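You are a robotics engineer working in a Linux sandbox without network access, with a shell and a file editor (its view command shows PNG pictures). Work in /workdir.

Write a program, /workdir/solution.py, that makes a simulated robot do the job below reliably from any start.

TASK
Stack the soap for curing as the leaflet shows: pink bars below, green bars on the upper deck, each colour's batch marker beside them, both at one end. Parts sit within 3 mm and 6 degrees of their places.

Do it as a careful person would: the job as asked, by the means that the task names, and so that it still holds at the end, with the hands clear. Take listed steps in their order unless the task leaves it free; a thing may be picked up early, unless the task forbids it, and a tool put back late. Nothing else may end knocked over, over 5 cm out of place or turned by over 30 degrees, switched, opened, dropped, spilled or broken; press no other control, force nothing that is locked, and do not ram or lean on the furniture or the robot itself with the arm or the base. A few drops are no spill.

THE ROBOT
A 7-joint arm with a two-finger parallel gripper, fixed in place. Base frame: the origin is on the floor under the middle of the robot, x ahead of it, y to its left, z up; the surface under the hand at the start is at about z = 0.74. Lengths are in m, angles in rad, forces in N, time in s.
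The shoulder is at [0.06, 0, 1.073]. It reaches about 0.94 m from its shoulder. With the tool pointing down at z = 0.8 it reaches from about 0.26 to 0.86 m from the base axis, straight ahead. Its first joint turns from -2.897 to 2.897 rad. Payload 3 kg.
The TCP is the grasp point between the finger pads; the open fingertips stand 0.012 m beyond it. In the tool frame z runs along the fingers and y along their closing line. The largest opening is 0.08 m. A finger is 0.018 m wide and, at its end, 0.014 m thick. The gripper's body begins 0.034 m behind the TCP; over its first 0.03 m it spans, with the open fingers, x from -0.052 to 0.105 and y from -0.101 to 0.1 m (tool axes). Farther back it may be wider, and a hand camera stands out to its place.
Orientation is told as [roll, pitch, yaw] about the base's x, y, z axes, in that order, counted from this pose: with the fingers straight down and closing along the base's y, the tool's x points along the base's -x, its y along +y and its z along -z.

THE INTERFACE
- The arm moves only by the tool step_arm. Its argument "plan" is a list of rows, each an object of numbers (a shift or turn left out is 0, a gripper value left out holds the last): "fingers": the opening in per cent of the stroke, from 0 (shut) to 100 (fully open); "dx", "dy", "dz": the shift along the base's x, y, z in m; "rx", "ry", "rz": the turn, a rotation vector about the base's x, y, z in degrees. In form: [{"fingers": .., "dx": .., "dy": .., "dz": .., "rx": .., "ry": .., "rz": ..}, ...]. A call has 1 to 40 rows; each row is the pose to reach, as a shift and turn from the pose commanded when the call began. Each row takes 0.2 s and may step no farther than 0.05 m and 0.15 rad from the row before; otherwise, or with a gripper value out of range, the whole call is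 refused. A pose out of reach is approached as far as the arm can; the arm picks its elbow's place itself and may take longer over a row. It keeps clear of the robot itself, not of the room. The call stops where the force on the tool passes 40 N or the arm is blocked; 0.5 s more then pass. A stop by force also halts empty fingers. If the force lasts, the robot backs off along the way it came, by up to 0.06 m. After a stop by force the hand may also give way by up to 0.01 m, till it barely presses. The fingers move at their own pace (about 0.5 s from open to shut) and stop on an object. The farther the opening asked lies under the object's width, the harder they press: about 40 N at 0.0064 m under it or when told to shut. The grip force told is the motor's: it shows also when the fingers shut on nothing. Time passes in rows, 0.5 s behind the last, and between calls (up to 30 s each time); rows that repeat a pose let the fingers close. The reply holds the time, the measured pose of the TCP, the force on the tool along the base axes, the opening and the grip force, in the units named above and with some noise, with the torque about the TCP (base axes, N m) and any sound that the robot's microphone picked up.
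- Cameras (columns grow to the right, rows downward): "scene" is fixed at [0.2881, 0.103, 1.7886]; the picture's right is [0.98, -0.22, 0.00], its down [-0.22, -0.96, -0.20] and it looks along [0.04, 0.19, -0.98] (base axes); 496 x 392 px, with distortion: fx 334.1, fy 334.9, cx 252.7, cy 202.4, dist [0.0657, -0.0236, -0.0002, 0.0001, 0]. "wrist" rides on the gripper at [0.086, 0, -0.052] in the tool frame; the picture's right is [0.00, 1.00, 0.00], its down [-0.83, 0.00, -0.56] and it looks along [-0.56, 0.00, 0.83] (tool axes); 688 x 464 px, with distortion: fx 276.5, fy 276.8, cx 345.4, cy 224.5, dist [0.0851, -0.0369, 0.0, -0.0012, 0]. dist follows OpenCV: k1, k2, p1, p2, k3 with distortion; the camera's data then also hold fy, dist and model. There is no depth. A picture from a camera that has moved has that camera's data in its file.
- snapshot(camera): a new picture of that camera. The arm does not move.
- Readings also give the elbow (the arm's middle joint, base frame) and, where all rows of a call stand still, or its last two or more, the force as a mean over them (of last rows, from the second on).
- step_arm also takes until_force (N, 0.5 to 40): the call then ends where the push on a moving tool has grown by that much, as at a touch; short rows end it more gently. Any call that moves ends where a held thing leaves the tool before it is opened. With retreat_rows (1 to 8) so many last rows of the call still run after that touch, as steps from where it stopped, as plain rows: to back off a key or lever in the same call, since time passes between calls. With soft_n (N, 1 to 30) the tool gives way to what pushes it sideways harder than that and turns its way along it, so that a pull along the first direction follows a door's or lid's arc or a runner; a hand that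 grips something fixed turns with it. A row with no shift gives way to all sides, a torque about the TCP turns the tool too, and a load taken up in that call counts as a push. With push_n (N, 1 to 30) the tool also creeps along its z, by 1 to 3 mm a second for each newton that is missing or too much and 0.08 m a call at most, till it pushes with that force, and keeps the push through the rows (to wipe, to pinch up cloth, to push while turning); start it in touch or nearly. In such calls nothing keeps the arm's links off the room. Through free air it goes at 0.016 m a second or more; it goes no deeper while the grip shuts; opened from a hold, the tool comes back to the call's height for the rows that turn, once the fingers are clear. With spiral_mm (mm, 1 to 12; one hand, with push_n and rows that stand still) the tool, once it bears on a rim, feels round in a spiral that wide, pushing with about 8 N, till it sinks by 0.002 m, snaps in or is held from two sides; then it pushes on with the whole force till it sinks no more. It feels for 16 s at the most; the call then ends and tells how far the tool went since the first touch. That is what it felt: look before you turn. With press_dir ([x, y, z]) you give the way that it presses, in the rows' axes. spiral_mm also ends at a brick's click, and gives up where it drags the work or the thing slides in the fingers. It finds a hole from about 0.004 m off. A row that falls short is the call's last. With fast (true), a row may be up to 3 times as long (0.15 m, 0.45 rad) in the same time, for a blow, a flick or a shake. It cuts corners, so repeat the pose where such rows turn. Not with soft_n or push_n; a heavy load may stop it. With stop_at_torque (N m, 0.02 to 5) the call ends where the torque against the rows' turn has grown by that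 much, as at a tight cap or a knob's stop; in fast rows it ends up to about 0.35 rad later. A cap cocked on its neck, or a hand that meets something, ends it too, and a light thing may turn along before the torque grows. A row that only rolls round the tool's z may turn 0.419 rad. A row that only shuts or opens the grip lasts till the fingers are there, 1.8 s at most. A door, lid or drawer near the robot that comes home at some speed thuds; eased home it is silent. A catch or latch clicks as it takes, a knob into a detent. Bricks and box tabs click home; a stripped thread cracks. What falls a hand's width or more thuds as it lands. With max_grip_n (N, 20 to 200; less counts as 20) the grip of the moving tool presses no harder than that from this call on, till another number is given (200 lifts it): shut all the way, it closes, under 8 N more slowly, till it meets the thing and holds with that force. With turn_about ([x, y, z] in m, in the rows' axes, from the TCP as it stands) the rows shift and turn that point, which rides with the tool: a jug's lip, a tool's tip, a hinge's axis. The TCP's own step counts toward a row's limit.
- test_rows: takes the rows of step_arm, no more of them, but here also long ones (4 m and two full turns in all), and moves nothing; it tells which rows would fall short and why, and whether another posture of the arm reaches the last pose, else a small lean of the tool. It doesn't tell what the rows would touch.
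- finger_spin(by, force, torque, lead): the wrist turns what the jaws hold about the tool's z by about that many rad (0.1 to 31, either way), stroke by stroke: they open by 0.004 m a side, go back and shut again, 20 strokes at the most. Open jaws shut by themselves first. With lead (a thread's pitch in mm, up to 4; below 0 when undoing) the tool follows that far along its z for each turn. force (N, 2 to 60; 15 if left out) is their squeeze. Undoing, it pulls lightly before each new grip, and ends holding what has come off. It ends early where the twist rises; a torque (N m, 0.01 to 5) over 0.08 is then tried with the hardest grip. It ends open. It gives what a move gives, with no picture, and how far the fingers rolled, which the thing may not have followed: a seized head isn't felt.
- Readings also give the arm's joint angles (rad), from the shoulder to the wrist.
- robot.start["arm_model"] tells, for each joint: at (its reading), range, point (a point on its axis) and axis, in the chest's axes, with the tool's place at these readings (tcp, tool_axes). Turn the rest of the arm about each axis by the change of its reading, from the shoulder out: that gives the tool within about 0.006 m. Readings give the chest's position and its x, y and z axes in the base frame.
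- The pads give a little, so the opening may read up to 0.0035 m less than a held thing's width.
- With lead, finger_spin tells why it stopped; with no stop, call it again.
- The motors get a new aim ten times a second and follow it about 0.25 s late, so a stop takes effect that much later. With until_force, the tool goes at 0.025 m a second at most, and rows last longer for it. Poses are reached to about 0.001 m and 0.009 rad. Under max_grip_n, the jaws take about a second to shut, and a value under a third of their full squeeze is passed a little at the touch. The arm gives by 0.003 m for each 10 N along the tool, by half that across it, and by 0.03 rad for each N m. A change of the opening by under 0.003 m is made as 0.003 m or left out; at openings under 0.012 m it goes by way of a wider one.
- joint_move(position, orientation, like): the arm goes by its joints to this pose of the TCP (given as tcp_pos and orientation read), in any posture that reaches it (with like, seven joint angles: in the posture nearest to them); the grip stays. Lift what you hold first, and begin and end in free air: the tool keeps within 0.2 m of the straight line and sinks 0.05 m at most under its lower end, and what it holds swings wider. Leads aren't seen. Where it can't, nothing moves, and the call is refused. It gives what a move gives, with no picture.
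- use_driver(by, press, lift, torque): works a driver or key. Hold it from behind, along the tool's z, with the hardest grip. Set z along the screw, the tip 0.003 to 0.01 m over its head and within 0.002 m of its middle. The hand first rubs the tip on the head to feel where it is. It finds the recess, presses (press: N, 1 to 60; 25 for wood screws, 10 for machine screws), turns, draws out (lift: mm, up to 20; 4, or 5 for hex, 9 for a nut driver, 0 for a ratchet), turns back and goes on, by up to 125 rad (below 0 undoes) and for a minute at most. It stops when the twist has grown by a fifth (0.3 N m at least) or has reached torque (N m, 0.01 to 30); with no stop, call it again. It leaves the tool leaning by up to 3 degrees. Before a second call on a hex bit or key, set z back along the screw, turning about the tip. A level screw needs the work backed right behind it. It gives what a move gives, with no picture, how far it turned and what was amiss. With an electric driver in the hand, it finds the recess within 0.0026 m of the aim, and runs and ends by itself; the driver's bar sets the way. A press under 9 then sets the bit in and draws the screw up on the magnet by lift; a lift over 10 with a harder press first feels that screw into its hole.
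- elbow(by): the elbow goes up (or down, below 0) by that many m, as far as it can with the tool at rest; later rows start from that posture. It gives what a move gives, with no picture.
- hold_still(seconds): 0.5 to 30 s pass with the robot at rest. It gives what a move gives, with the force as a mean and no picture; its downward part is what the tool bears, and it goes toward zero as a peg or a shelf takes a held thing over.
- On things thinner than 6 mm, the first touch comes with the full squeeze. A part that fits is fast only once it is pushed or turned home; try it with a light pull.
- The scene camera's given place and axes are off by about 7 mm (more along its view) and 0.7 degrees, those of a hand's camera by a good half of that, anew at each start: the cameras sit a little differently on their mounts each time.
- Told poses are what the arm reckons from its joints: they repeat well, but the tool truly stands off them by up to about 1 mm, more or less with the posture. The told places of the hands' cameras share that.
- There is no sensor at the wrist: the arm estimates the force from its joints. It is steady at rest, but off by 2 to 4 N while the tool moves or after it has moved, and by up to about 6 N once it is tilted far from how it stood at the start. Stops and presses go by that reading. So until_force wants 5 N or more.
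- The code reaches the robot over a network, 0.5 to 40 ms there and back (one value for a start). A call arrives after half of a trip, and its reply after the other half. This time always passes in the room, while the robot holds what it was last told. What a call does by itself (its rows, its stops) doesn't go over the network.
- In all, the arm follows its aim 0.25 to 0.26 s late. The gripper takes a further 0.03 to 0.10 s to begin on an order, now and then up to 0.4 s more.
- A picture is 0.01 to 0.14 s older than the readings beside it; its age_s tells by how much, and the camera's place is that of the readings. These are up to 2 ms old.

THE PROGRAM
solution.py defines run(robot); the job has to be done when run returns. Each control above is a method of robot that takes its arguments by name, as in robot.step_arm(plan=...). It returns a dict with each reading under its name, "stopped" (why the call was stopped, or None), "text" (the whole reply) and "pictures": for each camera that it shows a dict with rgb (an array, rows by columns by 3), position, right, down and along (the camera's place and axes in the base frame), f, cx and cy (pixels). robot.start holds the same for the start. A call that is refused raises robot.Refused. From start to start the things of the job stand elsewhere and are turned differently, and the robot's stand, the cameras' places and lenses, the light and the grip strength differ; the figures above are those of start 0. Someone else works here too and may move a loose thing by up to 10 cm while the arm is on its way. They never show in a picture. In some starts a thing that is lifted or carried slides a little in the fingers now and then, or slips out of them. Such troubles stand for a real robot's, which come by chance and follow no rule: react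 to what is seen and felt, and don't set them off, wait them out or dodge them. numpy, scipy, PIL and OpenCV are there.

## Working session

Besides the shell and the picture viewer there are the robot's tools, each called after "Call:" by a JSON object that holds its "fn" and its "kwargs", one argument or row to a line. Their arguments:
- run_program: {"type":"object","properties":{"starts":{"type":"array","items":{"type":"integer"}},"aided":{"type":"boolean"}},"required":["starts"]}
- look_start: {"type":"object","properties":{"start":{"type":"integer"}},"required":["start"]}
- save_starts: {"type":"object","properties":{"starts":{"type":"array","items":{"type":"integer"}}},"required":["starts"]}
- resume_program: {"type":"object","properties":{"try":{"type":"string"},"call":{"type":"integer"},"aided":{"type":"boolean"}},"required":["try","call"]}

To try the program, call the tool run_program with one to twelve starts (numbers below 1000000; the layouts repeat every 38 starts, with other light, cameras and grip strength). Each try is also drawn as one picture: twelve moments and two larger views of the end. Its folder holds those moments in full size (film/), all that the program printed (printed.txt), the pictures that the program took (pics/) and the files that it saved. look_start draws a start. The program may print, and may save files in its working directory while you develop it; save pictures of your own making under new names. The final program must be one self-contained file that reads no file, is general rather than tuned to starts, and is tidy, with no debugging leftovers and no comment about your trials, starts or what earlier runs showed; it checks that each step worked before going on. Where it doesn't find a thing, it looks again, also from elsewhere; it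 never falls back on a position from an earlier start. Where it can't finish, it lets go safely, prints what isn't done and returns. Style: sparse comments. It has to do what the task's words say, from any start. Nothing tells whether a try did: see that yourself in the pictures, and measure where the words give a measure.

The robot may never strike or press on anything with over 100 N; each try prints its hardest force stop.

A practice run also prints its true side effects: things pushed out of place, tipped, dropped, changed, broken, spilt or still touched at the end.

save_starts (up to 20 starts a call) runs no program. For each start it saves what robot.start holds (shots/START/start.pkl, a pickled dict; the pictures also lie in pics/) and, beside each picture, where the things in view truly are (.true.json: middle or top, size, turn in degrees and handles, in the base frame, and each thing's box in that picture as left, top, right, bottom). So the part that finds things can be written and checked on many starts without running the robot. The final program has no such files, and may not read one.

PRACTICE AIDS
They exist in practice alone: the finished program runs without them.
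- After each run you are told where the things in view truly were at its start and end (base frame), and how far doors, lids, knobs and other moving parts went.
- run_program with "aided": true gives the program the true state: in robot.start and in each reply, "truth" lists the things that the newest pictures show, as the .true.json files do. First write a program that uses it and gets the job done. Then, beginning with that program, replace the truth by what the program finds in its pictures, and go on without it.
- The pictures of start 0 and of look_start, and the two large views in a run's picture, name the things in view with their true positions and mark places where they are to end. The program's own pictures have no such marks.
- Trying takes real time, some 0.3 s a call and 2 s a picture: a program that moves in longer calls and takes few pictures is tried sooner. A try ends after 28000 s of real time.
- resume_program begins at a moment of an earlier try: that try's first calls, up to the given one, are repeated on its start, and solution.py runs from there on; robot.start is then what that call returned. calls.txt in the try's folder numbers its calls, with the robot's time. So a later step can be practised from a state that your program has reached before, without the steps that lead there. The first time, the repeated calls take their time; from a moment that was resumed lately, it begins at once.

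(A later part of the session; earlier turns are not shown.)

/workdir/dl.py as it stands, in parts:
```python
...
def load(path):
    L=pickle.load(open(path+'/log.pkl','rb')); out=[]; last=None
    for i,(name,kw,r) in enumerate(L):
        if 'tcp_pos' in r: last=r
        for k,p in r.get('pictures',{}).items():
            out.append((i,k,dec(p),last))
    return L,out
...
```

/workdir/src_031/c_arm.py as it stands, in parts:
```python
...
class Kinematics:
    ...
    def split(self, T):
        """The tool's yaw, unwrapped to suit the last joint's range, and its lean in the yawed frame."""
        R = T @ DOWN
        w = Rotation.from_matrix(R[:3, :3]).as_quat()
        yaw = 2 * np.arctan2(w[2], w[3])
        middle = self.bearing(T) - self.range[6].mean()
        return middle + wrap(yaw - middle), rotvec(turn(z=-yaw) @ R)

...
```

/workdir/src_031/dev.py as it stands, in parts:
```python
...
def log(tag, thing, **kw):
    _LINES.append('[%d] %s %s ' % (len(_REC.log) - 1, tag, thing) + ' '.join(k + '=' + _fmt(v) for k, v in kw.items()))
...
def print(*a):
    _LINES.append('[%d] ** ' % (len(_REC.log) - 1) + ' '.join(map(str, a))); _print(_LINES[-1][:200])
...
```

View /workdir/v/a.png

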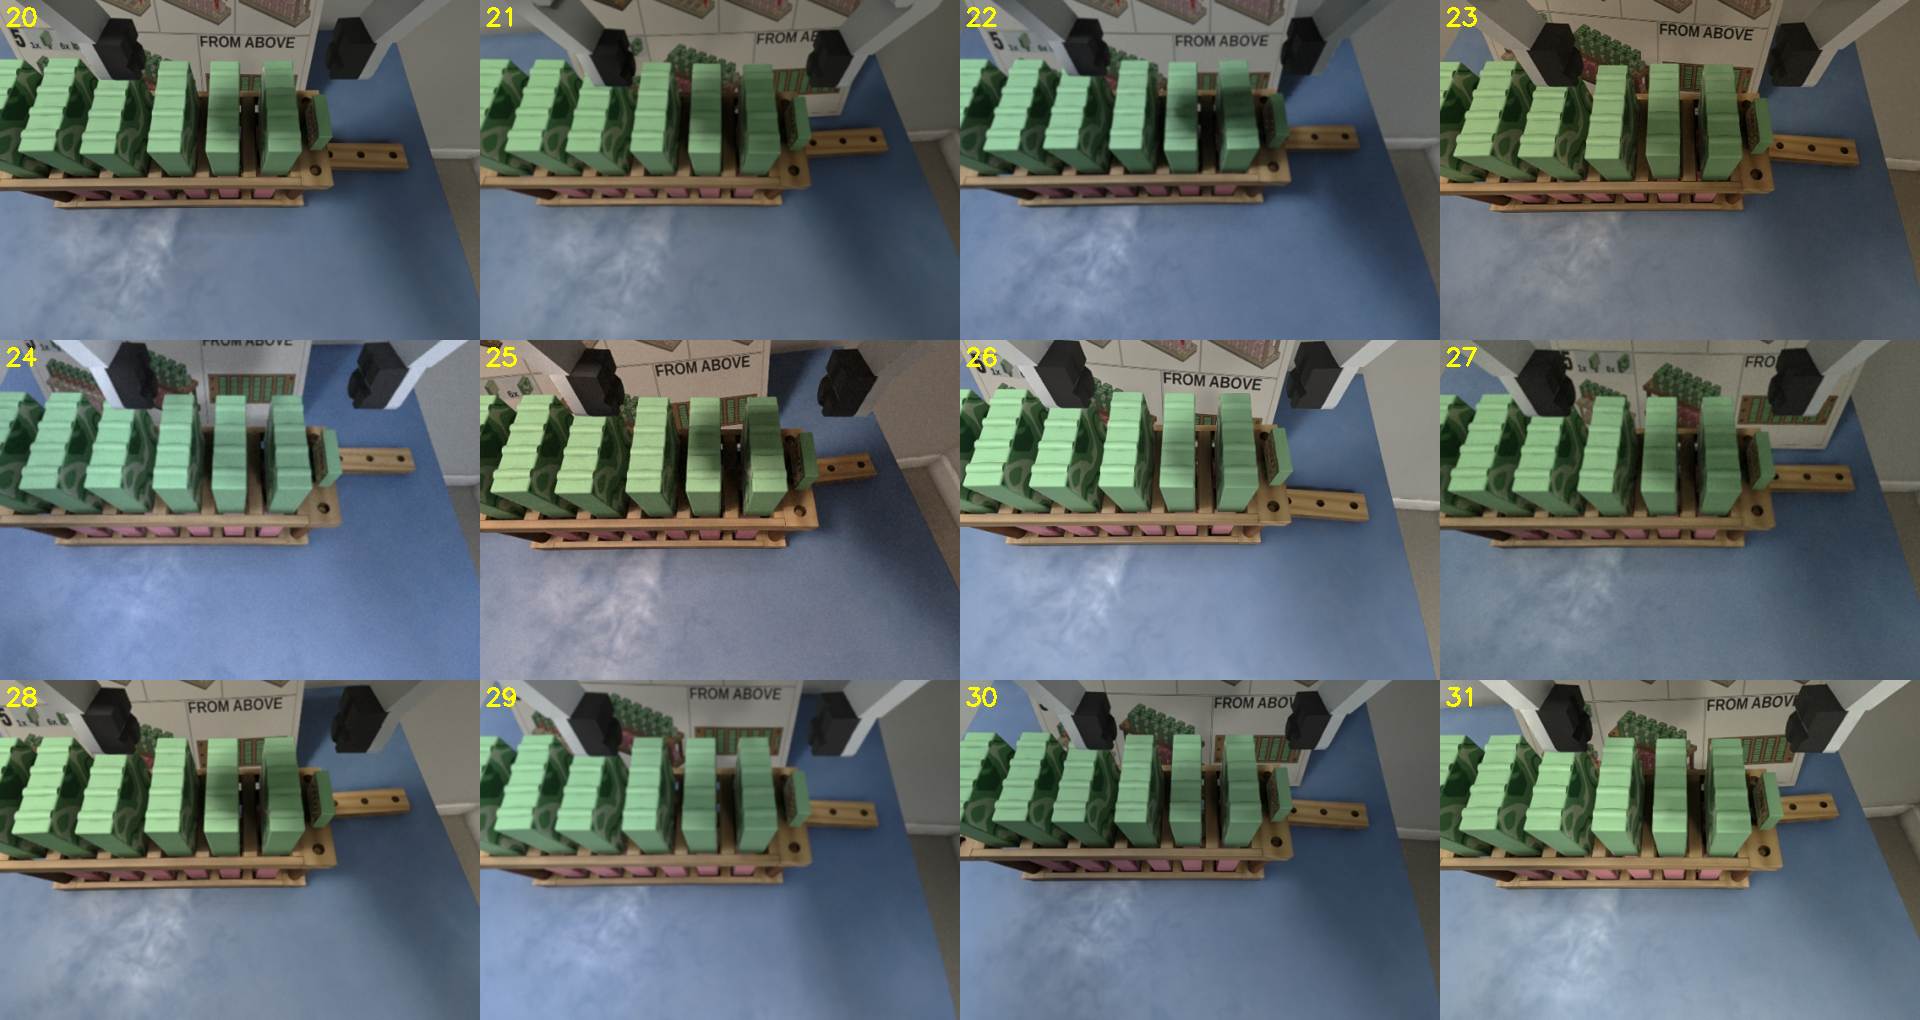

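```bash
cd /workdir; export OMP_NUM_THREADS=1 OPENBLAS_NUM_THREADS=1; cat > jl.py <<'E'
import pickle,sys,numpy as np
L=pickle.load(open(f'runs/{sys.argv[1]}/log.pkl','rb')); a,b=map(int,sys.argv[2].split('-'))
for i in range(a,b+1):
    n,kw,r=L[i]
    if 'tcp_pos' in r: print(i,n,len(kw.get('plan',[])),np.round(r['tcp_pos'],3),np.round(np.degrees(r['orientation'])),'q',np.round(r['joint angles'],2),'f',np.round(r['force']),'el',np.round(r['elbow'],2),(r['stopped'] or '')[:30],r['text'].split('\n')[-1][:150] if len(sys.argv)>3 else '')
print([j for j in L[0][2]['arm_model']['range']])
E
python jl.py 032_start22 300-352 x
```

```text
300 step_arm 1 [0.438 0.408 0.918] [-0.  0. 45.] q [ 0.96  0.24 -0.14  2.19  0.05  0.72  0.01] f [ 0. -0. -1.] el [0.16 0.12 1.36]  chest axes: [[1.0, 0.0, 0.0], [0.0, 1.0, 0.0], [0.0, 0.0, 1.0]]
301 step_arm 4 [0.438 0.407 0.968] [-0.  0. 45.] q [ 0.96  0.15 -0.14  2.16  0.03  0.83  0.02] f [ 1.  0. -4.] el [0.14 0.1  1.37]  chest axes: [[1.0, 0.0, 0.0], [0.0, 1.0, 0.0], [0.0, 0.0, 1.0]]
303 step_arm 17 [0.066 0.488 0.853] [ 0.  0. 35.] q [ 1.34  0.23  0.21  2.44 -0.1   0.47  1.01] f [ 0.  2. -1.] el [0.08 0.15 1.36]  chest axes: [[1.0, 0.0, 0.0], [0.0, 1.0, 0.0], [0.0, 0.0, 1.0]]
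305 step_arm 4 [0.066 0.488 0.786] [ 0.  0. 35.] q [ 1.37  0.41  0.15  2.41 -0.18  0.32  1.08] f [ 2.  1. -1.] el [0.09 0.2  1.33]  chest axes: [[1.0, 0.0, 0.0], [0.0, 1.0, 0.0], [0.0, 0.0, 1.0]]
306 step_arm 1 [0.066 0.488 0.786] [ 0.  0. 35.] q [ 1.37  0.41  0.15  2.41 -0.18  0.32  1.08] f [ 2.  1. -1.] el [0.09 0.2  1.33]  chest axes: [[1.0, 0.0, 0.0], [0.0, 1.0, 0.0], [0.0, 0.0, 1.0]]
307 step_arm 2 [0.067 0.489 0.81 ] [ 0.  0. 35.] q [ 1.35  0.34  0.18  2.43 -0.16  0.38  1.05] f [ 0.  1. -4.] el [0.08 0.18 1.34]  chest axes: [[1.0, 0.0, 0.0], [0.0, 1.0, 0.0], [0.0, 0.0, 1.0]]
308 step_arm 20 [0.372 0.472 0.959] [-0.  0. 45.] q [ 0.83  0.19  0.16  2.13 -0.04  0.82  0.24] f [ 0. -0. -3.] el [0.14 0.11 1.37]  chest axes: [[1.0, 0.0, 0.0], [0.0, 1.0, 0.0], [0.0, 0.0, 1.0]]
309 step_arm 2 [0.371 0.472 0.959] [-0.  0. 45.] q [ 0.83  0.19  0.16  2.13 -0.04  0.82  0.24] f [ 0. -0. -3.] el [0.14 0.11 1.37]  chest axes: [[1.0, 0.0, 0.0], [0.0, 1.0, 0.0], [0.0, 0.0, 1.0]]
311 step_arm 4 [0.372 0.472 0.932] [-0. -0. 45.] q [ 0.83  0.24  0.16  2.15 -0.06  0.76  0.25] f [-0.  1. -3.] el [0.15 0.12 1.36]  chest axes: [[1.0, 0.0, 0.0], [0.0, 1.0, 0.0], [0.0, 0.0, 1.0]]
312 step_arm 1 [0.372 0.473 0.919] [-0.  0. 45.] q [ 0.83  0.26  0.16  2.15 -0.07  0.73  0.25] f [ 0. -0. -1.] el [0.16 0.13 1.36] stopped in row 1: the force on stopped in row 1: the force on the tool changed by as much as was asked; the commanded pose now lies on the row's line, as far along as the tool got
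313 step_arm 1 [0.372 0.473 0.919] [-0.  0. 45.] q [ 0.83  0.26  0.16  2.15 -0.07  0.73  0.25] f [ 0.  0. -1.] el [0.16 0.13 1.36]  chest axes: [[1.0, 0.0, 0.0], [0.0, 1.0, 0.0], [0.0, 0.0, 1.0]]
314 step_arm 4 [0.372 0.472 0.968] [-0.  0. 45.] q [ 0.82  0.18  0.17  2.12 -0.04  0.84  0.24] f [ 1.  0. -3.] el [0.14 0.11 1.37]  chest axes: [[1.0, 0.0, 0.0], [0.0, 1.0, 0.0], [0.0, 0.0, 1.0]]
316 step_arm 15 [0.505 0.192 0.852] [ 0. -0. 90.] q [ 0.48  0.22 -0.07  2.45  0.04  0.47 -1.19] f [-0.  1. -1.] el [0.19 0.06 1.36]  chest axes: [[1.0, 0.0, 0.0], [0.0, 1.0, 0.0], [0.0, 0.0, 1.0]]
318 step_arm 4 [0.505 0.192 0.799] [ 0.  0. 90.] q [ 0.5   0.36 -0.08  2.43  0.09  0.35 -1.23] f [ 0.  0. -0.] el [0.23 0.09 1.34]  chest axes: [[1.0, 0.0, 0.0], [0.0, 1.0, 0.0], [0.0, 0.0, 1.0]]
319 step_arm 1 [0.505 0.192 0.799] [ 0.  0. 90.] q [ 0.5   0.36 -0.08  2.43  0.09  0.35 -1.23] f [0. 1. 0.] el [0.23 0.09 1.34]  chest axes: [[1.0, 0.0, 0.0], [0.0, 1.0, 0.0], [0.0, 0.0, 1.0]]
320 step_arm 2 [0.504 0.192 0.823] [ 0.  0. 90.] q [ 0.51  0.3  -0.09  2.44  0.07  0.4  -1.21] f [ 1.  1. -4.] el [0.21 0.08 1.35]  chest axes: [[1.0, 0.0, -0.0001], [0.0, 1.0, 0.0], [0.0001, 0.0, 1.0]]
321 step_arm 20 [0.461 0.366 0.972] [ 0.  0. 45.] q [ 0.63  0.11  0.11  2.21 -0.01  0.83 -0.04] f [ 1.  0. -3.] el [0.15 0.08 1.38]  chest axes: [[1.0, 0.0, 0.0], [0.0, 1.0, 0.0], [0.0, 0.0, 1.0]]
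322 step_arm 2 [0.461 0.365 0.972] [ 0.  0. 45.] q [ 0.63  0.11  0.1   2.21 -0.01  0.83 -0.04] f [ 1.  0. -3.] el [0.15 0.08 1.38]  chest axes: [[1.0, 0.0, 0.0], [0.0, 1.0, 0.0], [0.0, 0.0, 1.0]]
324 step_arm 4 [0.461 0.366 0.945] [-0. -0. 45.] q [ 0.64  0.15  0.1   2.23 -0.03  0.76 -0.02] f [-0.  0. -1.] el [0.16 0.08 1.37]  chest axes: [[1.0, 0.0, 0.0], [0.0, 1.0, 0.0], [0.0, 0.0, 1.0]]
325 step_arm 1 [0.461 0.366 0.932] [-0. -0. 45.] q [ 0.64  0.18  0.11  2.23 -0.03  0.73 -0.01] f [-0.  1. -1.] el [0.17 0.09 1.37] stopped in row 1: the force on stopped in row 1: the force on the tool changed by as much as was asked; the commanded pose now lies on the row's line, as far along as the tool got
326 step_arm 1 [0.461 0.366 0.932] [-0. -0. 45.] q [ 0.64  0.18  0.11  2.23 -0.03  0.73 -0.01] f [-0.  1. -2.] el [0.17 0.09 1.37]  chest axes: [[1.0, 0.0, 0.0], [0.0, 1.0, 0.0], [0.0, 0.0, 1.0]]
327 step_arm 4 [0.46  0.366 0.982] [-0. -0. 45.] q [ 0.63  0.09  0.11  2.2  -0.02  0.85 -0.02] f [ 1.  1. -2.] el [0.14 0.07 1.38]  chest axes: [[1.0, 0.0, 0.0], [0.0, 1.0, 0.0], [0.0, 0.0, 1.0]]
329 step_arm 10 [0.56  0.168 0.852] [  0. -15.  49.] q [ 0.35  0.28  0.01  2.42  0.53  0.24 -1.  ] f [-0.  1.  0.] el [0.22 0.06 1.35]  chest axes: [[1.0, 0.0, 0.0], [0.0, 1.0, 0.0], [0.0, 0.0, 1.0]]
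331 step_arm 4 [0.561 0.169 0.798] [  0. -15.  49.] q [ 0.29  0.44  0.1   2.37  0.66  0.13 -1.13] f [ 0.  1. -0.] el [0.26 0.07 1.32]  chest axes: [[1.0, 0.0, 0.0], [0.0, 1.0, 0.0], [0.0, 0.0, 1.0]]
332 step_arm 1 [0.561 0.169 0.798] [  0. -15.  49.] q [ 0.28  0.44  0.1   2.37  0.66  0.13 -1.13] f [ 1.  1. -1.] el [0.26 0.07 1.32]  chest axes: [[1.0, 0.0, 0.0], [0.0, 1.0, 0.0], [0.0, 0.0, 1.0]]
333 step_arm 2 [0.56  0.169 0.824] [  0. -15.  49.] q [ 0.33  0.36  0.04  2.4   0.6   0.19 -1.07] f [ 0.  1. -3.] el [0.24 0.06 1.34]  chest axes: [[1.0, 0.0, 0.0], [0.0, 1.0, 0.0], [0.0, 0.0, 1.0]]
334 step_arm 20 [0.139 0.418 0.828] [  0. -15.  49.] q [ 1.23  0.41  0.4   2.31  2.21 -0.41 -1.56] f [ 1.  0. -2.] el [0.09 0.19 1.33]  chest axes: [[1.0, 0.0001, 0.0], [-0.0001, 1.0, 0.0], [0.0, 0.0, 1.0]]
335 step_arm 20 [0.126 0.552 0.828] [  1. -15.  49.] q [ 1.57  0.7  -0.02  1.67  2.86 -0.57 -2.22] f [-0.  0. -4.] el [0.06 0.27 1.26]  chest axes: [[1.0, 0.0, 0.0], [0.0, 1.0, 0.0], [0.0, 0.0, 1.0]]
336 step_arm 3 [0.127 0.551 0.84 ] [  1. -16.  49.] q [ 1.56  0.67 -0.02  1.69  2.85 -0.57 -2.21] f [ 0.  1. -3.] el [0.06 0.26 1.27]  chest axes: [[1.0, 0.0, 0.0], [0.0, 1.0, 0.0], [0.0, 0.0, 1.0]]
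337 step_arm 3 [0.126 0.549 0.849] [  1. -16.  48.] q [ 1.56  0.64 -0.01  1.71  2.84 -0.58 -2.2 ] f [-0.  0. -5.] el [0.06 0.26 1.28]  chest axes: [[1.0, 0.0, 0.0], [0.0, 1.0, 0.0], [0.0, 0.0, 1.0]]
338 step_arm 2 [0.128 0.548 0.858] [  1. -17.  49.] q [ 1.55  0.62 -0.    1.72  2.83 -0.58 -2.21] f [-0.  1. -2.] el [0.06 0.25 1.28]  chest axes: [[1.0, 0.0, 0.0], [0.0, 1.0, 0.0], [0.0, 0.0, 1.0]]
339 step_arm 1 [0.128 0.547 0.869] [  2. -17.  49.] q [ 1.55  0.59  0.    1.74  2.83 -0.58 -2.2 ] f [ 0. -0. -4.] el [0.06 0.25 1.29]  chest axes: [[1.0, 0.0, 0.0], [0.0, 1.0, 0.0], [0.0, 0.0, 1.0]]
340 elbow 0 [0.128 0.547 0.869] [  2. -17.  49.] q [ 1.55  0.59  0.    1.74  2.83 -0.58 -2.2 ] f [ 0. -0. -4.] el [0.06 0.25 1.29]  chest axes: [[1.0, 0.0, 0.0], [0.0, 1.0, 0.0], [0.0, 0.0, 1.0]]
341 step_arm 20 [0.39  0.198 0.829] [  1. -16.  40.] q [ 0.77  0.15 -0.    2.7   1.58  0.01 -1.51] f [-1.  1. -2.] el [0.15 0.09 1.37]  chest axes: [[1.0, -0.0001, 0.0], [0.0001, 1.0, -0.0001], [0.0, 0.0001, 1.0]]
342 step_arm 9 [0.441 0.148 0.831] [  0. -15.  -0.] q [ 1.31  0.25 -0.68  2.74  0.94 -0.01 -0.28] f [ 1.  0. -2.] el [0.15 0.12 1.36]  chest axes: [[1.0, 0.0, 0.0], [0.0, 1.0, 0.0], [0.0, 0.0, 1.0]]
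343 elbow 0 [0.441 0.148 0.831] [  0. -15.  -0.] q [ 1.16  0.2  -0.62  2.81  0.46 -0.06  0.1 ] f [ 1.  1. -4.] el [0.16 0.1  1.37]  chest axes: [[1.0, 0.0, -0.0001], [0.0, 1.0, -0.0001], [0.0001, 0.0001, 1.0]]
344 step_arm 2 [0.441 0.148 0.831] [  0. -15.  -0.] q [ 1.16  0.2  -0.62  2.81  0.46 -0.06  0.1 ] f [ 1.  0. -4.] el [0.16 0.1  1.37]  chest axes: [[1.0, 0.0, 0.0], [0.0, 1.0, 0.0], [0.0, 0.0, 1.0]]
345 step_arm 17 [0.442 0.147 0.798] [  0. -15.  -0.] q [ 0.76  0.3  -0.24  2.78  0.4  -0.17  0.14] f [ 0.  0. -1.] el [0.2  0.1  1.35] stopped in row 15: the force o stopped in row 15: the force on the tool changed by as much as was asked; the commanded pose now lies on the row's line, as far along as the tool got
346 step_arm 1 [0.442 0.147 0.798] [  0. -15.  -0.] q [ 0.76  0.3  -0.24  2.78  0.4  -0.17  0.14] f [ 0.  0. -0.] el [0.2  0.1  1.35]  chest axes: [[1.0, 0.0, 0.0], [0.0, 1.0, 0.0], [0.0, 0.0, 1.0]]
347 step_arm 4 [0.441 0.148 0.848] [  0. -15.  -0.] q [ 1.51  0.17 -0.98  2.82  0.43  0.    0.13] f [ 0. -0. -3.] el [0.13 0.09 1.38]  chest axes: [[1.0, 0.0, 0.0], [0.0, 1.0, 0.0], [0.0, 0.0, 1.0]]
348 elbow 0 [0.442 0.148 0.848] [  0. -15.  -0.] q [ 1.51  0.17 -0.98  2.82  0.43  0.    0.13] f [-0. -0. -3.] el [0.13 0.09 1.38]  chest axes: [[1.0, 0.0, 0.0], [0.0, 1.0, 0.0], [0.0, 0.0, 1.0]]
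349 step_arm 17 [0.477 0.151 0.895] [ -0.  12. -90.] q [ 1.87  0.39 -1.52  2.55  0.96  0.74  1.17] f [-1.  1. -1.] el [0.1  0.14 1.36]  chest axes: [[1.0, 0.0, 0.0], [0.0, 1.0, 0.0], [0.0, 0.0, 1.0]]
351 elbow 0 [0.477 0.151 0.895] [ -0.  12. -90.] q [ 1.86  0.2  -1.5   2.58  0.74  0.61  1.31] f [-0.  1. -1.] el [0.12 0.09 1.38]  chest axes: [[1.0, 0.0, 0.0], [0.0, 1.0, 0.0], [0.0, 0.0, 1.0]]
352 step_arm 20 [0.411 0.288 1.167] [-0.  5. -2.] q [ 2.54  0.65 -2.15  2.09  0.55  1.54  0.25] f [ 1. -0. -2.] el [-0.03  0.14  1.35]  chest axes: [[1.0, 0.0, 0.0], [0.0, 1.0, 0.0], [0.0, 0.0, 1.0]]
[[-2.86234, 2.86234], [-1.72788, 1.72788], [-2.86234, 2.86234], [0.10472, 3.03687], [-2.86234, 2.86234], [-0.57596, 3.12414], [-3.64774, 2.07694]]
```

```bash
cd /workdir; ls; wc -l src/*; cat build.sh
```

```text
build.sh
c0.pkl
c1.pkl
cal0.py
cam.py
carries.py
col0.py
dl.py
drop.py
drops.pkl
ed.py
ends.py
gs.py
held
heldres.pkl
heldres_old.pkl
hl.py
jl.py
keys.txt
lib0.py
light.pkl
m2.py
m3.py
m4.py
m5.py
meas.py
mkres.py
mkw.py
mo.py
o0.txt
o1.txt
phys.py
pics
rec.out
rec.py
rec.txt
rec_bar1.txt
rl.py
runs
shots
sim.py
solution.py
src
src_013
src_016
src_019
src_020
src_024
src_031
start0
t1.py
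t10.py
t11.py
t12.py
t13.py
t14.py
t15.py
t16.py
t17.py
t18.py
t19.py
t2.py
t20.py
t21.py
t22.py
t23.py
t24.py
t25.py
t26.py
t27.py
t28.py
t3.py
t30.py
t31.py
t32.py
t33.py
t34.py
t35.py
t36.py
t37.py
t38.py
t39.py
t4.py
t40.py
t41.py
t42.py
t43.py
t44.py
t45.py
t46.py
t47.py
t48.py
t49.py
t5.py
t50.py
t51.py
t52.py
t53.py
t54.py
t55.py
t56.out
t56.py
t57.py
t58.py
t6.py
t60.py
t61.py
t62.py
t63.py
t64.py
t65.py
t66.py
t67.py
t68.py
t69.py
t7.py
t70.py
t71.py
t72.py
t73.py
t74.py
t75.py
t76.py
t77.py
t78.py
t79.py
t8.py
t80.py
t9.py
tl.py
tv.py
v
worlds.pkl
x4.npy
   434 src/a_base.py
   233 src/b_detect.py
    98 src/b_find.py
   183 src/b_fit.py
   158 src/c_arm.py
   390 src/d_plan.py
    56 src/dev.py
   194 src/e_order.py
   438 src/f_job.py
    26 src/t_drop.py
    13 src/t_near.py
    15 src/t_reach.py
    25 src/t_survey.py
  2263 total
cd /workdir/src; cat a_base.py b_find.py b_fit.py b_detect.py c_arm.py d_plan.py e_order.py f_job.py dev.py > ../solution.py; cd ..; python -c "import ast;ast.parse(open('solution.py').read())"; python -m pyflakes solution.py 2>/dev/null | head
```

```bash
cd /workdir; cat src/a_base.py src/c_arm.py
```

```text
"""Builds the soap curing stack in the leaflet's order: pink bars and marker, posts, deck, green bars and marker.

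Poses are 4x4 matrices in the base frame, lengths in m, angles in rad.
"""
import itertools
from collections import Counter, namedtuple
from contextlib import suppress

import cv2
import numpy as np
from scipy import ndimage, sparse
from scipy.optimize import least_squares
from scipy.spatial import cKDTree
from scipy.spatial.transform import Rotation

TABLE = 0.74
DEG = np.pi / 180


class Failure(Exception):
    """The job can't go on."""


class Setback(Exception):
    """A step didn't work out, or things aren't where they were."""


class Misfit(Setback):
    """The held thing sits in the hand otherwise than its move allows."""


# ---------------------------------------------------------------- poses

def shift(x=0.0, y=0.0, z=0.0):
    T = np.eye(4)
    T[:3, 3] = x, y, z
    return T


def turn(x=0.0, y=0.0, z=0.0):
    T = np.eye(4)
    T[:3, :3] = cv2.Rodrigues(np.array([x, y, z], float))[0]
    return T


def step(d):
    return shift(*d[:3]) @ turn(*d[3:])


def inv(T):
    out = np.eye(4)
    out[:3, :3] = T[:3, :3].T
    out[:3, 3] = -T[:3, 3] @ T[:3, :3]
    return out


def apply(T, points):
    return np.asarray(points) @ T[:3, :3].T + T[:3, 3]


def rotvec(T):
    return Rotation.from_matrix(T[:3, :3]).as_rotvec()


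def heading(T):
    return np.arctan2(T[1, 0], T[0, 0])


def wrap(angle):
    return (angle + np.pi) % (2 * np.pi) - np.pi


def at_height(T, z):
    return shift(z=z - T[2, 3]) @ T


def backed(tool, distance):
    """A tool pose drawn back as nearly upward as it can be along its pads."""
    way = (0, 0, 1) - tool[2, 1] * tool[:3, 1]
    return shift(*(distance * way / norm(way))) @ tool


def apart(A, B):
    """Distance and angle between two poses."""
    return norm(A[:3, 3] - B[:3, 3]), np.arccos(np.clip(((A[:3, :3] * B[:3, :3]).sum() - 1) / 2, -1, 1))


def norm(v):
    return np.linalg.norm(v, axis=-1)


def either(*values):
    return sorted({s * v for v in values for s in (-1, 1)}, key=abs)


def ramp(x, low, high):
    return np.clip((x - low) / (high - low), 0, 1)


DOWN = turn(y=np.pi)


# ---------------------------------------------------------------- shapes

class Solid:
    """A convex solid through rings of vertices (counter-clockwise, from the bottom up)."""

    def __init__(self, rings, sharp=True):
        rings = np.array(rings, float)
        levels, n = rings.shape[:2]
        self.corners = rings.reshape(-1, 3)
        self.centre = self.corners.mean(0)
        self.swollen = self.corners + 0.004 * np.sign(np.round(self.corners - self.centre, 6))
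        after = np.roll(rings, -1, 1)
        normals = np.cross(after[:-1] - rings[:-1], rings[1:] - rings[:-1]).reshape(-1, 3)
        normals = np.vstack([normals / norm(normals)[:, None], [[0, 0, -1], [0, 0, 1]]])
        self.planes = np.c_[normals, -(normals @ self.corners.T).max(1)]
        self.edges = []
        for k, i in itertools.product(range(levels), range(n)):
            below = (k - 1) * n + i if k else -2
            above = k * n + i if k < levels - 1 else -1
            self.edges.append((rings[k, i], after[k, i], below, above, sharp or k in (0, levels - 1)))
            if k < levels - 1:
                self.edges.append((rings[k, i], rings[k + 1, i], above, k * n + (i - 1) % n, sharp))

    def entry(self, eye, rays):
        """Where each ray from the eye enters the solid, in ray lengths; inf where it misses."""
        gap = self.planes[:, :3] @ eye + self.planes[:, 3]
        rate = rays @ self.planes[:, :3].T + 1e-12
        t = -gap / rate
        first = np.where(rate < 0, t, 0).max(1)
        last = np.where(rate > 0, t, np.inf).min(1)
        return np.where(first < last, first, np.inf)


def rectangle(xs, ys, z):
    x0, x1 = sorted(xs)
    y0, y1 = sorted(ys)
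    return [(x0, y0, z), (x1, y0, z), (x1, y1, z), (x0, y1, z)]


def both(half, middle=0.0):
    return middle - half, middle + half


def box(xs, ys, zs):
    return Solid([rectangle(xs, ys, z) for z in sorted(zs)])


def lathe(*profile):
    a = np.arange(20) * np.pi / 10
    return Solid([np.c_[1.006 * r * np.cos(a), 1.006 * r * np.sin(a), np.full(20, z)] for r, z in profile], False)


def spread(a, b, spacing):
    n = max(1, round(norm(np.subtract(b, a)) / spacing))
    return a + np.outer((np.arange(n) + 0.5) / n, np.subtract(b, a))


def box_points(boxes, spacing):
    return np.array([p for spans in boxes for p in itertools.product(*(np.linspace(a, b, 2 + int((b - a) / spacing)) for a, b in spans))])


class Shape:
    """Convex solids, with sample points on their edges (for pictures) and faces (for clearance)."""

    def __init__(self, solids, spacing=0.0025, holes=()):
        self.solids, self.spacing, self.holes = solids, spacing, holes
        corners = np.vstack([s.corners for s in solids])
        self.low, self.high = corners.min(0), corners.max(0)
        self.boxes = np.array([np.c_[s.corners.min(0), s.corners.max(0)] for s in solids])
        self.centre, self.half = (self.low + self.high) / 2, (self.high - self.low) / 2
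        self.radius = norm(corners - self.centre).max()
        rows = [(p, (b - a) / norm(b - a), s.centre - p, s.planes[f], s.planes[g], sharp)
                for s in solids for a, b, f, g, sharp in s.edges for p in spread(a, b, spacing)]
        # Where solids adjoin there is no edge.
        rows = [row for row, gap in zip(rows, self.distance(np.array([r[0] + 3e-4 * np.array([r[3][:3] - r[4][:3], r[4][:3] - r[3][:3]]) for r in rows]).reshape(-1, 3)).reshape(-1, 2).min(1)) if gap > 0]
        for hole, a in itertools.product(holes, np.arange(16) * np.pi / 8):
            out = np.array([np.cos(a), np.sin(a), 0])
            rows.append((hole + 0.0055 * out, (-out[1], out[0], 0), out, (0, 0, 1, 0), (0, 0, -1, 0), True))
        self.points, self.along, self.inward, self.face_a, self.face_b, self.sharp = map(np.array, zip(*rows))
        cells = np.random.default_rng(0).uniform(self.low, self.high, (4000, 3))
        self.body = cells[self.distance(cells, None if len(holes) else 1) < -0.0015][:150]
        cell = max(0.005, 1.5 * spacing)
        cells = box_points([zip(self.low, self.high)], cell)
        cloud = np.vstack([corners, self.points, cells[abs(self.distance(cells) + 0.4 * cell) < 0.5 * cell]])
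        self.cloud = cloud[np.unique(np.round(cloud / 0.002), axis=0, return_index=True)[1]]

    def distance(self, points, count=None):
        """Signed distance of points from the shape or its first solids, a little low off the corners."""
        return np.min([(points @ s.planes[:, :3].T + s.planes[:, 3]).max(1) for s in self.solids[:count]], 0)

    def outline(self, eye):
        """Edge points that face the eye: places, directions, inward directions, and which lie on the silhouette."""
        eye = np.append(eye, 1)
        a, b = self.face_a @ eye > 0, self.face_b @ eye > 0
        use = (a != b) | (a & b & self.sharp)
        return self.points[use], self.along[use], self.inward[use], (a != b)[use]


SLOTS = 0.046 * (np.arange(6) - 2.5)
RIDGES = 0.020 * (np.arange(4) - 1.5)
SLOT_DEPTH = 0.008
HOLE_X, HOLE_Y = 0.157, 0.040
HOLES = np.array([(x * HOLE_X, y * HOLE_Y, 0) for x in (-1, 1) for y in (-1, 0, 1)])
PEG, POST_BODY = 0.013, 0.095
DECK_HEIGHT, BASE_HEIGHT, HOLDER_HEIGHT = 0.018, 0.028, 0.016


def rack():
    solids = [Solid([rectangle(both(half, x), both(0.047), z)
                     for half, z in ((0.0085, -SLOT_DEPTH), (0.0085, -0.002), (0.0065, 0))])
              for x in 0.046 * np.arange(-3, 4)]
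    for s in (-1, 1):
        solids += [box((s * 0.142, s * 0.172), both(0.055), (-DECK_HEIGHT, 0)),
                   box(both(0.142), (s * 0.047, s * 0.055), (-DECK_HEIGHT, 0)),
                   box(both(0.142), (s * 0.018, s * 0.032), (-0.014, -SLOT_DEPTH))]
    return Shape(solids, 0.005, HOLES)


# A rack's origin is the middle of its top; every other origin is the middle of the foot, with x across the thickness.
LOW_PEG = lathe((0.003, 0), (0.005, 0.003), (0.005, PEG))
SHAPES = {
    "bar": Shape([box(both(0.013), both(0.044), (0, 0.0655))]
                 + [Solid([rectangle(both(0.012), both(0.004, y), 0.0655), rectangle(both(0.0118), both(0.0015, y), 0.0675)])
                    for y in RIDGES]),
    "marker": Shape([box(both(0.006), both(0.022), (0.021, 0.051)), lathe((0.009, PEG), (0.009, 0.021)), LOW_PEG], 0.0015),
    "post": Shape([lathe((0.009, PEG), (0.009, PEG + POST_BODY)), LOW_PEG,
                   lathe((0.005, PEG + POST_BODY), (0.005, 0.118), (0.003, 0.121))]),
    "base": rack(),
    "deck": rack(),
    "holder": Shape([box(both(0.0675), both(0.020), (0, HOLDER_HEIGHT))], 0.004),
    "leaflet": Shape([Solid([rectangle(both(0.212), (0, 0.195), 0), rectangle(both(0.212), (0.140, 0.144), 0.266)])], 0.008),
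}
SHAPES["leaflet"].cloud = SHAPES["leaflet"].cloud * (1.03, 1.03, 1.06) - (0, 0.006, 0)


class Thing:
    def __init__(self, kind, colour, T):
        self.kind, self.colour, self.T = kind, colour, T
        self.shape = SHAPES[kind]
        self.place = self.pose = None
        self.strayed = self.awry = False

    def __str__(self):
        return f"{self.colour} {self.kind}" if self.kind in ("bar", "marker") else self.kind

    @property
    def centre(self):
        return apply(self.T, self.shape.centre)

    @property
    def upright(self):
        return self.T[2, 2] > 0.97

    @property
    def cloud(self):
        return apply(self.T, self.shape.cloud)

    @property
    def sort(self):
        return self.kind, self.colour

    @property
    def done(self):
        return self.place is not None and self.place.wants == self.sort

    def at(self, T):
        return Thing(self.kind, self.colour, T)

    def entry(self, eye, rays):
        out = np.full(len(rays), np.inf)
        to = self.centre - eye
        near = to @ to - (rays @ to) ** 2 / (rays ** 2).sum(1) < self.shape.radius ** 2
        if near.any():
            eye, rays = apply(inv(self.T), eye), rays[near] @ self.T[:3, :3]
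            out[near] = np.min([s.entry(eye, rays) for s in self.shape.solids], 0)
        return out

    def distance(self, points):
        return self.shape.distance(apply(inv(self.T), points))

    def overlaps(self, other):
        if norm(self.centre - other.centre) > self.shape.radius + other.shape.radius:
            return False
        return any((a.distance(apply(b.T, b.shape.body)) < -0.001).mean() > 0.04 for a, b in ((self, other), (other, self)))


def finger_solids(opening):
    """Both fingers as the hand camera sees them, slightly enlarged, in the tool frame."""
    levels = ((-0.045, 0.008, 0.027), (-0.022, 0.008, 0.027), (-0.007, 0, 0.0155), (0.0105, 0, 0.0155))
    solids = []
    for s in (-1, 1):
        rings = [rectangle(both(0.0105), (s * (opening / 2 + a - 0.0012), s * (opening / 2 + b)), z) for z, a, b in levels]
        solids += [Solid(rings[k:k + 2]) for k in range(3)]
    return solids


def hand_boxes(opening):
    """The gripper as boxes in the tool frame (rows of x, y and z spans); the first ten are the fingers."""
    w = opening / 2
    steps = ((0, 0.0145, -0.007, 0.012), (0, 0.0163, -0.0105, -0.007), (0, 0.0182, -0.013, -0.0105),
             (0.003, 0.021, -0.018, -0.013), (0.005, 0.026, -0.036, -0.018))
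    fingers = [(both(0.009), sorted((s * (w + a), s * (w + b))), (z0, z1)) for s in (-1, 1) for a, b, z0, z1 in steps]
    return np.array(fingers + [
        (both(0.021), both(0.102), (-0.065, -0.034)), (both(0.032), both(0.104), (-0.130, -0.065)),
        ((-0.053, -0.02), both(0.020), (-0.088, -0.038)), ((0.068, 0.108), both(0.018), (-0.082, -0.038)),
        ((0.02, 0.08), both(0.008), (-0.120, -0.060)), (both(0.05), both(0.05), (-0.300, -0.105)),
        (both(0.045), both(0.095), (-0.165, -0.130))])


# ---------------------------------------------------------------- pictures

def chroma(rgb):
    log = np.log(cv2.GaussianBlur(rgb.astype(np.float32), (0, 0), 0.8) + 6)
    return np.stack([log[..., 0] - log[..., 1], log[..., 2] - log[..., 1]], -1)


def colour_cast(picture):
    values = chroma(picture["rgb"])[picture["rgb"][..., 1] > 50]
    cast = np.array([0.03, -0.08])
    for reach in (0.16, 0.1):
        cast = np.median(np.vstack([values[norm(values - cast) < reach], cast]), 0)
    return cast.astype(np.float32)


class View:
    """A picture with its camera model, the likeness of each pixel to each colour, and the fingers in it."""

    # hue and half its width in degrees, and the saturations between which the likeness rises
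    COLOURS = {"pink": (14, 32, 0.09, 0.19), "green": (-140, 38, 0.07, 0.16), "blue": (128, 30, 0.07, 0.16),
               "wood": (-57, 22, 0.15, 0.26), "brown": (-43, 19, 0.24, 0.36)}

    def __init__(self, picture, cast, fix=np.eye(4), tool=None, opening=None):
        self.rgb = picture["rgb"]
        self.smooth = cv2.GaussianBlur(self.rgb, (0, 0), 0.6)
        u, _, vt = np.linalg.svd(np.array([picture["right"], picture["down"], picture["along"]]).T)
        self.told = shift(*picture["position"])
        self.told[:3, :3] = u @ vt
        self.T = self.told @ fix
        self.f = np.array([picture["f"], picture.get("fy", picture["f"])])
        self.c = np.array([picture["cx"], picture["cy"]])
        self.dist = np.array(picture.get("dist", np.zeros(5)), float)
        self.size = np.array(self.rgb.shape[1::-1])
        self.tool, self.opening = tool, opening
        raw = chroma(self.rgb)
        self.like = self.classify(raw - cast, self.COLOURS)
        self.like["brown"] *= ramp((raw - cast) @ np.float32([1, 0.55]), 0.08, 0.14)
        # Overexposure washes out both the colour and the cast.
        glare = ramp(self.smooth.max(-1).astype(np.float32), 200, 232)
        for name, like in self.classify(2.2 * raw, ("pink", "green")).items():
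            self.like[name] = np.maximum(self.like[name], glare * like)
        coloured = np.max([self.like[name] for name in ("pink", "green", "wood")], 0)
        self.like["glare"] = ramp(np.sort(self.smooth)[..., 1].astype(np.float32), 232, 246) * (1 - coloured)
        self.like["white"] = ramp(norm(raw - cast), 0.2, 0.11) * ramp(self.smooth[..., 1].astype(np.float32), 25, 45)
        self.like["dark"] = ramp(self.smooth.max(-1).astype(np.float32), 42, 26) * (1 - self.like["blue"])
        self.frame = np.ones(self.rgb.shape[:2], np.uint8)
        self.frame[-16:] = tool is None
        self.free = self.frame.copy()
        if tool is not None:
            for solid in finger_solids(opening):
                self.paint(self.free, apply(tool, solid.corners), 0)

    def classify(self, c, names):
        hue, saturation = np.degrees(np.arctan2(c[..., 1], c[..., 0])), norm(c)
        return {name: ramp(abs((hue - h + 180) % 360 - 180), w + 6, w - 6) * ramp(saturation, low, high)
                for name in names for h, w, low, high in [self.COLOURS[name]]}

    @property
    def eye(self):
        return self.T[:3, 3]

    def project(self, points):
        q = (np.asarray(points) - self.eye) @ self.T[:3, :3]
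        z = np.maximum(q[..., 2], 1e-4)
        x, y = q[..., 0] / z, q[..., 1] / z
        r = np.minimum(x * x + y * y, 2.6)
        k1, k2, p1, p2, k3 = self.dist
        g = 1 + r * (k1 + r * (k2 + r * k3))
        xc, yc = np.clip(x, -2, 2), np.clip(y, -2, 2)
        uv = np.stack([x * g + 2 * p1 * xc * yc + p2 * (r + 2 * xc * xc), y * g + p1 * (r + 2 * yc * yc) + 2 * p2 * xc * yc], -1)
        return np.clip(uv * self.f + self.c, -2e4, 2e4)

    def rays(self, uv):
        camera = np.array([[self.f[0], 0, self.c[0]], [0, self.f[1], self.c[1]], [0, 0, 1]])
        xy = cv2.undistortPoints(np.array(uv, float).reshape(-1, 1, 2), camera, self.dist)[:, 0]
        return np.c_[xy, np.ones(len(xy))] @ self.T[:3, :3].T

    def on_level(self, uv, z):
        rays = self.rays(uv)
        return self.eye + rays * ((z - self.eye[2]) / np.minimum(rays[:, 2:], -0.02))

    def paint(self, image, points, value):
        hull = cv2.convexHull(np.round(self.project(points)).astype(np.int32))
        cv2.fillConvexPoly(image, hull, value)

    def hide(self, thing):
        for solid, image in itertools.product(thing.shape.solids, (self.free, self.frame)):
            self.paint(image, apply(thing.T, solid.swollen), 0)

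    def likeness(self, thing, uv):
        own = sample(self.like[thing.colour], uv)
        also = {"marker": {"white": 0.7}, "post": {"wood": 0.3, "dark": 0.5}}.get(thing.kind, {})
        also["glare"] = 0 if thing.colour in ("blue", "brown") else 0.8
        return np.max([own] + [weight * sample(self.like[name], uv) for name, weight in also.items()], 0)

    def edge_likeness(self, thing, points, lines):
        """The likeness along lines of pixels across a thing's edge points; pegs are of bare wood."""
        peg = (abs(points[:, 2] - PEG - POST_BODY / 2) > POST_BODY / 2 + 1e-4) & (thing.kind in ("marker", "post"))
        return np.where(peg[:, None], sample(self.like["wood"], lines), self.likeness(thing, lines))

    def sees(self, points, things, depth=None):
        """Which points lie in the picture with nothing before them (or before `depth` along their rays)."""
        uv, local = self.project(points), apply(inv(self.tool), points)
        held = (abs(local[:, 1]) < self.opening / 2 + 0.002) & (local[:, 2] < 0.03) | (local[:, 0] > 0.011)
        keep = np.where(held, sample(self.frame, uv), sample(self.free, uv)) > 0.99
        rays = points[keep] - self.eye
        first = np.min([t.entry(self.eye, rays) for t in things] + [np.full(len(rays), np.inf)], 0)
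        keep[keep] = first > (1 if depth is None else depth[keep]) - 0.0008 / norm(rays)
        return keep


def sample(image, uv, method=cv2.INTER_LINEAR):
    if not uv.size:
        return np.zeros(uv.shape[:-1] + image.shape[2:], np.float32)
    grid = np.asarray(uv, np.float32).reshape(-1, uv.shape[-2], 2)
    out = cv2.remap(image, grid, None, method, borderMode=cv2.BORDER_CONSTANT, borderValue=0)
    return out.reshape(uv.shape[:-1] + image.shape[2:]).astype(np.float32)


def level_grid(centre, half, z, cell):
    a = np.arange(-round(half / cell), round(half / cell) + 1) * cell
    x, y = np.meshgrid(centre[0] + a, centre[1] + a)
    return np.stack([x, y, np.full(x.shape, z)], -1)


# ---------------------------------------------------------------- the arm

FOLDED = 0.517
OUT_OF_REACH = "out of reach"


def read_pose(reply):
    T = shift(*reply["tcp_pos"])
    T[:3, :3] = Rotation.from_euler("xyz", reply["orientation"]).as_matrix()
    return T @ DOWN


class Kinematics:
    def __init__(self, start):
        model = start["arm_model"]
        chest = np.array(start["chest position"])
        self.at, self.range = np.array(model["at"]), np.array(model["range"])
        self.points = np.array(model["point"]) + chest
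        self.axes = np.array(model["axis"]) / norm(model["axis"])[:, None]
        self.shoulder = self.points[0]
        self.tool = read_pose(start)
        wrist = apply(inv(self.tool), self.points[5])
        self.wrist_back, self.wrist_aside = -wrist[2], norm(wrist[:2])
        self.length = norm(self.points[3] - self.shoulder) + norm(self.points[5] - self.points[3])

    def slack(self, tools):
        """By how much the arm would be short of straight at each tool pose."""
        to = tools[..., :3, 3] - self.wrist_back * tools[..., :3, 2] - self.shoulder
        along = (to * tools[..., :3, 2]).sum(-1)
        return self.length - np.hypot(along, np.sqrt((to ** 2).sum(-1) - along ** 2) - self.wrist_aside)

    def forward(self, q):
        R, t, points, axes = np.eye(3), np.zeros(3), [], []
        for point, axis, angle in zip(self.points, self.axes, q - self.at):
            points.append(R @ point + t)
            axes.append(R @ axis)
            R = R @ cv2.Rodrigues(axis * angle)[0]
            t = points[-1] - R @ point
        T = shift(*t)
        T[:3, :3] = R
        return T @ self.tool, np.array(points), np.array(axes)

    def split(self, T):
        """The tool's yaw, unwrapped to suit the last joint's range, and its lean in the yawed frame."""
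        R = T @ DOWN
        w = Rotation.from_matrix(R[:3, :3]).as_quat()
        yaw = 2 * np.arctan2(w[2], w[3])
        middle = self.bearing(T) - self.range[6].mean()
        return middle + wrap(yaw - middle), rotvec(turn(z=-yaw) @ R)

    def bearing(self, T):
        return np.arctan2(T[1, 3] - self.shoulder[1], T[0, 3] - self.shoulder[0])

    def solve(self, T):
        """Joint places and axes of an elbow-up posture for a tool pose, or None where it is out of comfortable reach."""
        if not 0.001 < self.slack(T) < FOLDED:
            return None
        bearing = self.bearing(T)
        q = np.array([bearing, 0.3, 0, 1.9, 0, 0.9, bearing - self.split(T)[0]])
        low = np.maximum(self.range[:, 0] + 0.12, (-9, -9, -1.0, 0.55, -2.2, -9, -9))
        high = np.minimum(self.range[:, 1] - (0.12, 0.12, 0.12, -0.2, 0.12, 0.2, 0.12), (9, 9, 1.0, 9, 2.2, 9, 9))
        ease = np.array([1, 1, 0.1, 1, 1, 1, 1])
        for _ in range(30):
            now, points, axes = self.forward(q)
            error = np.r_[T[:3, 3] - now[:3, 3], 0.3 * cv2.Rodrigues(T[:3, :3] @ now[:3, :3].T)[0][:, 0]]
            if norm(error) < 7e-4:
                return points, axes
            J, weights = np.c_[np.cross(axes, now[:3, 3] - points), 0.3 * axes].T, ease
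            for _ in range(2):
                move = weights * J.T.dot(np.linalg.solve(J * weights @ J.T + 1e-4 * np.eye(6), error))
                weights = ease * ~((q <= low) & (move < 0) | (q >= high) & (move > 0))
            q = np.clip(q + move / max(1, abs(move).max() / 0.5), low, high)
        return None

    def blend(self, A, B, shares):
        """The tool's turns at shares of the way from A to B, going round the way that the last joint allows."""
        (yaw_a, lean_a), (yaw_b, lean_b) = self.split(A), self.split(B)
        return [turn(z=yaw_a + k * (yaw_b - yaw_a)) @ turn(*(lean_a + k * (lean_b - lean_a))) @ DOWN for k in shares]

    def sweep(self, A, B):
        (yaw_a, lean_a), (yaw_b, lean_b) = self.split(A), self.split(B)
        return np.hypot(yaw_b - yaw_a, norm(lean_b - lean_a))

    def between(self, A, B, stride=0.045, angle=0.13, least=1):
        """Poses from A (left out) to B."""
        way = B[:3, 3] - A[:3, 3]
        n = max(least, int(np.ceil(max(norm(way) / stride, self.sweep(A, B) / angle))))
        shares = np.arange(1, n + 1) / n
        return [shift(*(A[:3, 3] + k * way)) @ R for k, R in zip(shares, self.blend(A, B, shares))]


class Arm:
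    def __init__(self, robot):
        self.robot = robot
        self.kinematics = Kinematics(robot.start)
        self.reply = robot.start
        self.aim = self.T

    @property
    def T(self):
        return read_pose(self.reply)

    @property
    def width(self):
        return self.reply["width"]

    @property
    def wound(self):
        return abs(self.reply["joint angles"][2]) > 1.3

    def follow(self, poses, opening=None, **options):
        """Runs through the poses, one to a row. Returns why the arm stopped early, or None."""
        for k in range(0, len(poses), 20):
            part, rows = poses[k:k + 20], []
            for T in part:
                values = np.r_[T[:3, 3] - self.aim[:3, 3], rotvec(T @ inv(self.aim)) / DEG]
                rows.append(dict(zip(("dx", "dy", "dz", "rx", "ry", "rz"), map(float, values))))
                if opening is not None:
                    rows[-1]["fingers"] = float(np.clip(opening / 0.0008, 0, 100))
            try:
                self.reply = self.robot.step_arm(plan=rows, **options)
            except self.robot.Refused as refusal:
                return str(refusal)
            # The commanded pose isn't told: it is tracked from the rows and, in free air, pulled toward the readings.
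            error = inv(part[-1]) @ self.T
            distance, angle = apart(part[-1], self.T)
            if self.reply["stopped"] or distance > 0.008 or angle > 0.05:
                self.aim = self.T
                return self.reply["stopped"] or OUT_OF_REACH
            pull = 0 if options else 1 if distance > 0.002 or angle > 0.02 else 0.25
            self.aim = part[-1] @ step(pull * np.r_[error[:3, 3], rotvec(error)])
            if "leant on" in self.reply["text"]:
                return "the arm leant on something"
        return None

    def lift_elbow(self):
        posture = self.kinematics.solve(self.T)
        if posture and norm(posture[0][3] - self.reply["elbow"]) > 0.03:
            with suppress(self.robot.Refused):
                self.reply = self.robot.elbow(by=0.2)

    def take_posture(self, joints):
        with suppress(self.robot.Refused):
            self.reply = self.robot.joint_move(position=self.reply["tcp_pos"], orientation=self.reply["orientation"], like=joints.tolist())
        self.aim = self.T

    def move(self, *goals, stride=0.045, rest=0, **options):
        poses = [self.aim]
        for goal in goals:
            poses += self.kinematics.between(poses[-1], goal, stride)
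        return self.follow(poses[1:] + poses[-1:] * rest, **options)

    def grip(self, opening):
        aim = self.aim
        self.follow([aim], opening)
        self.aim = aim
```

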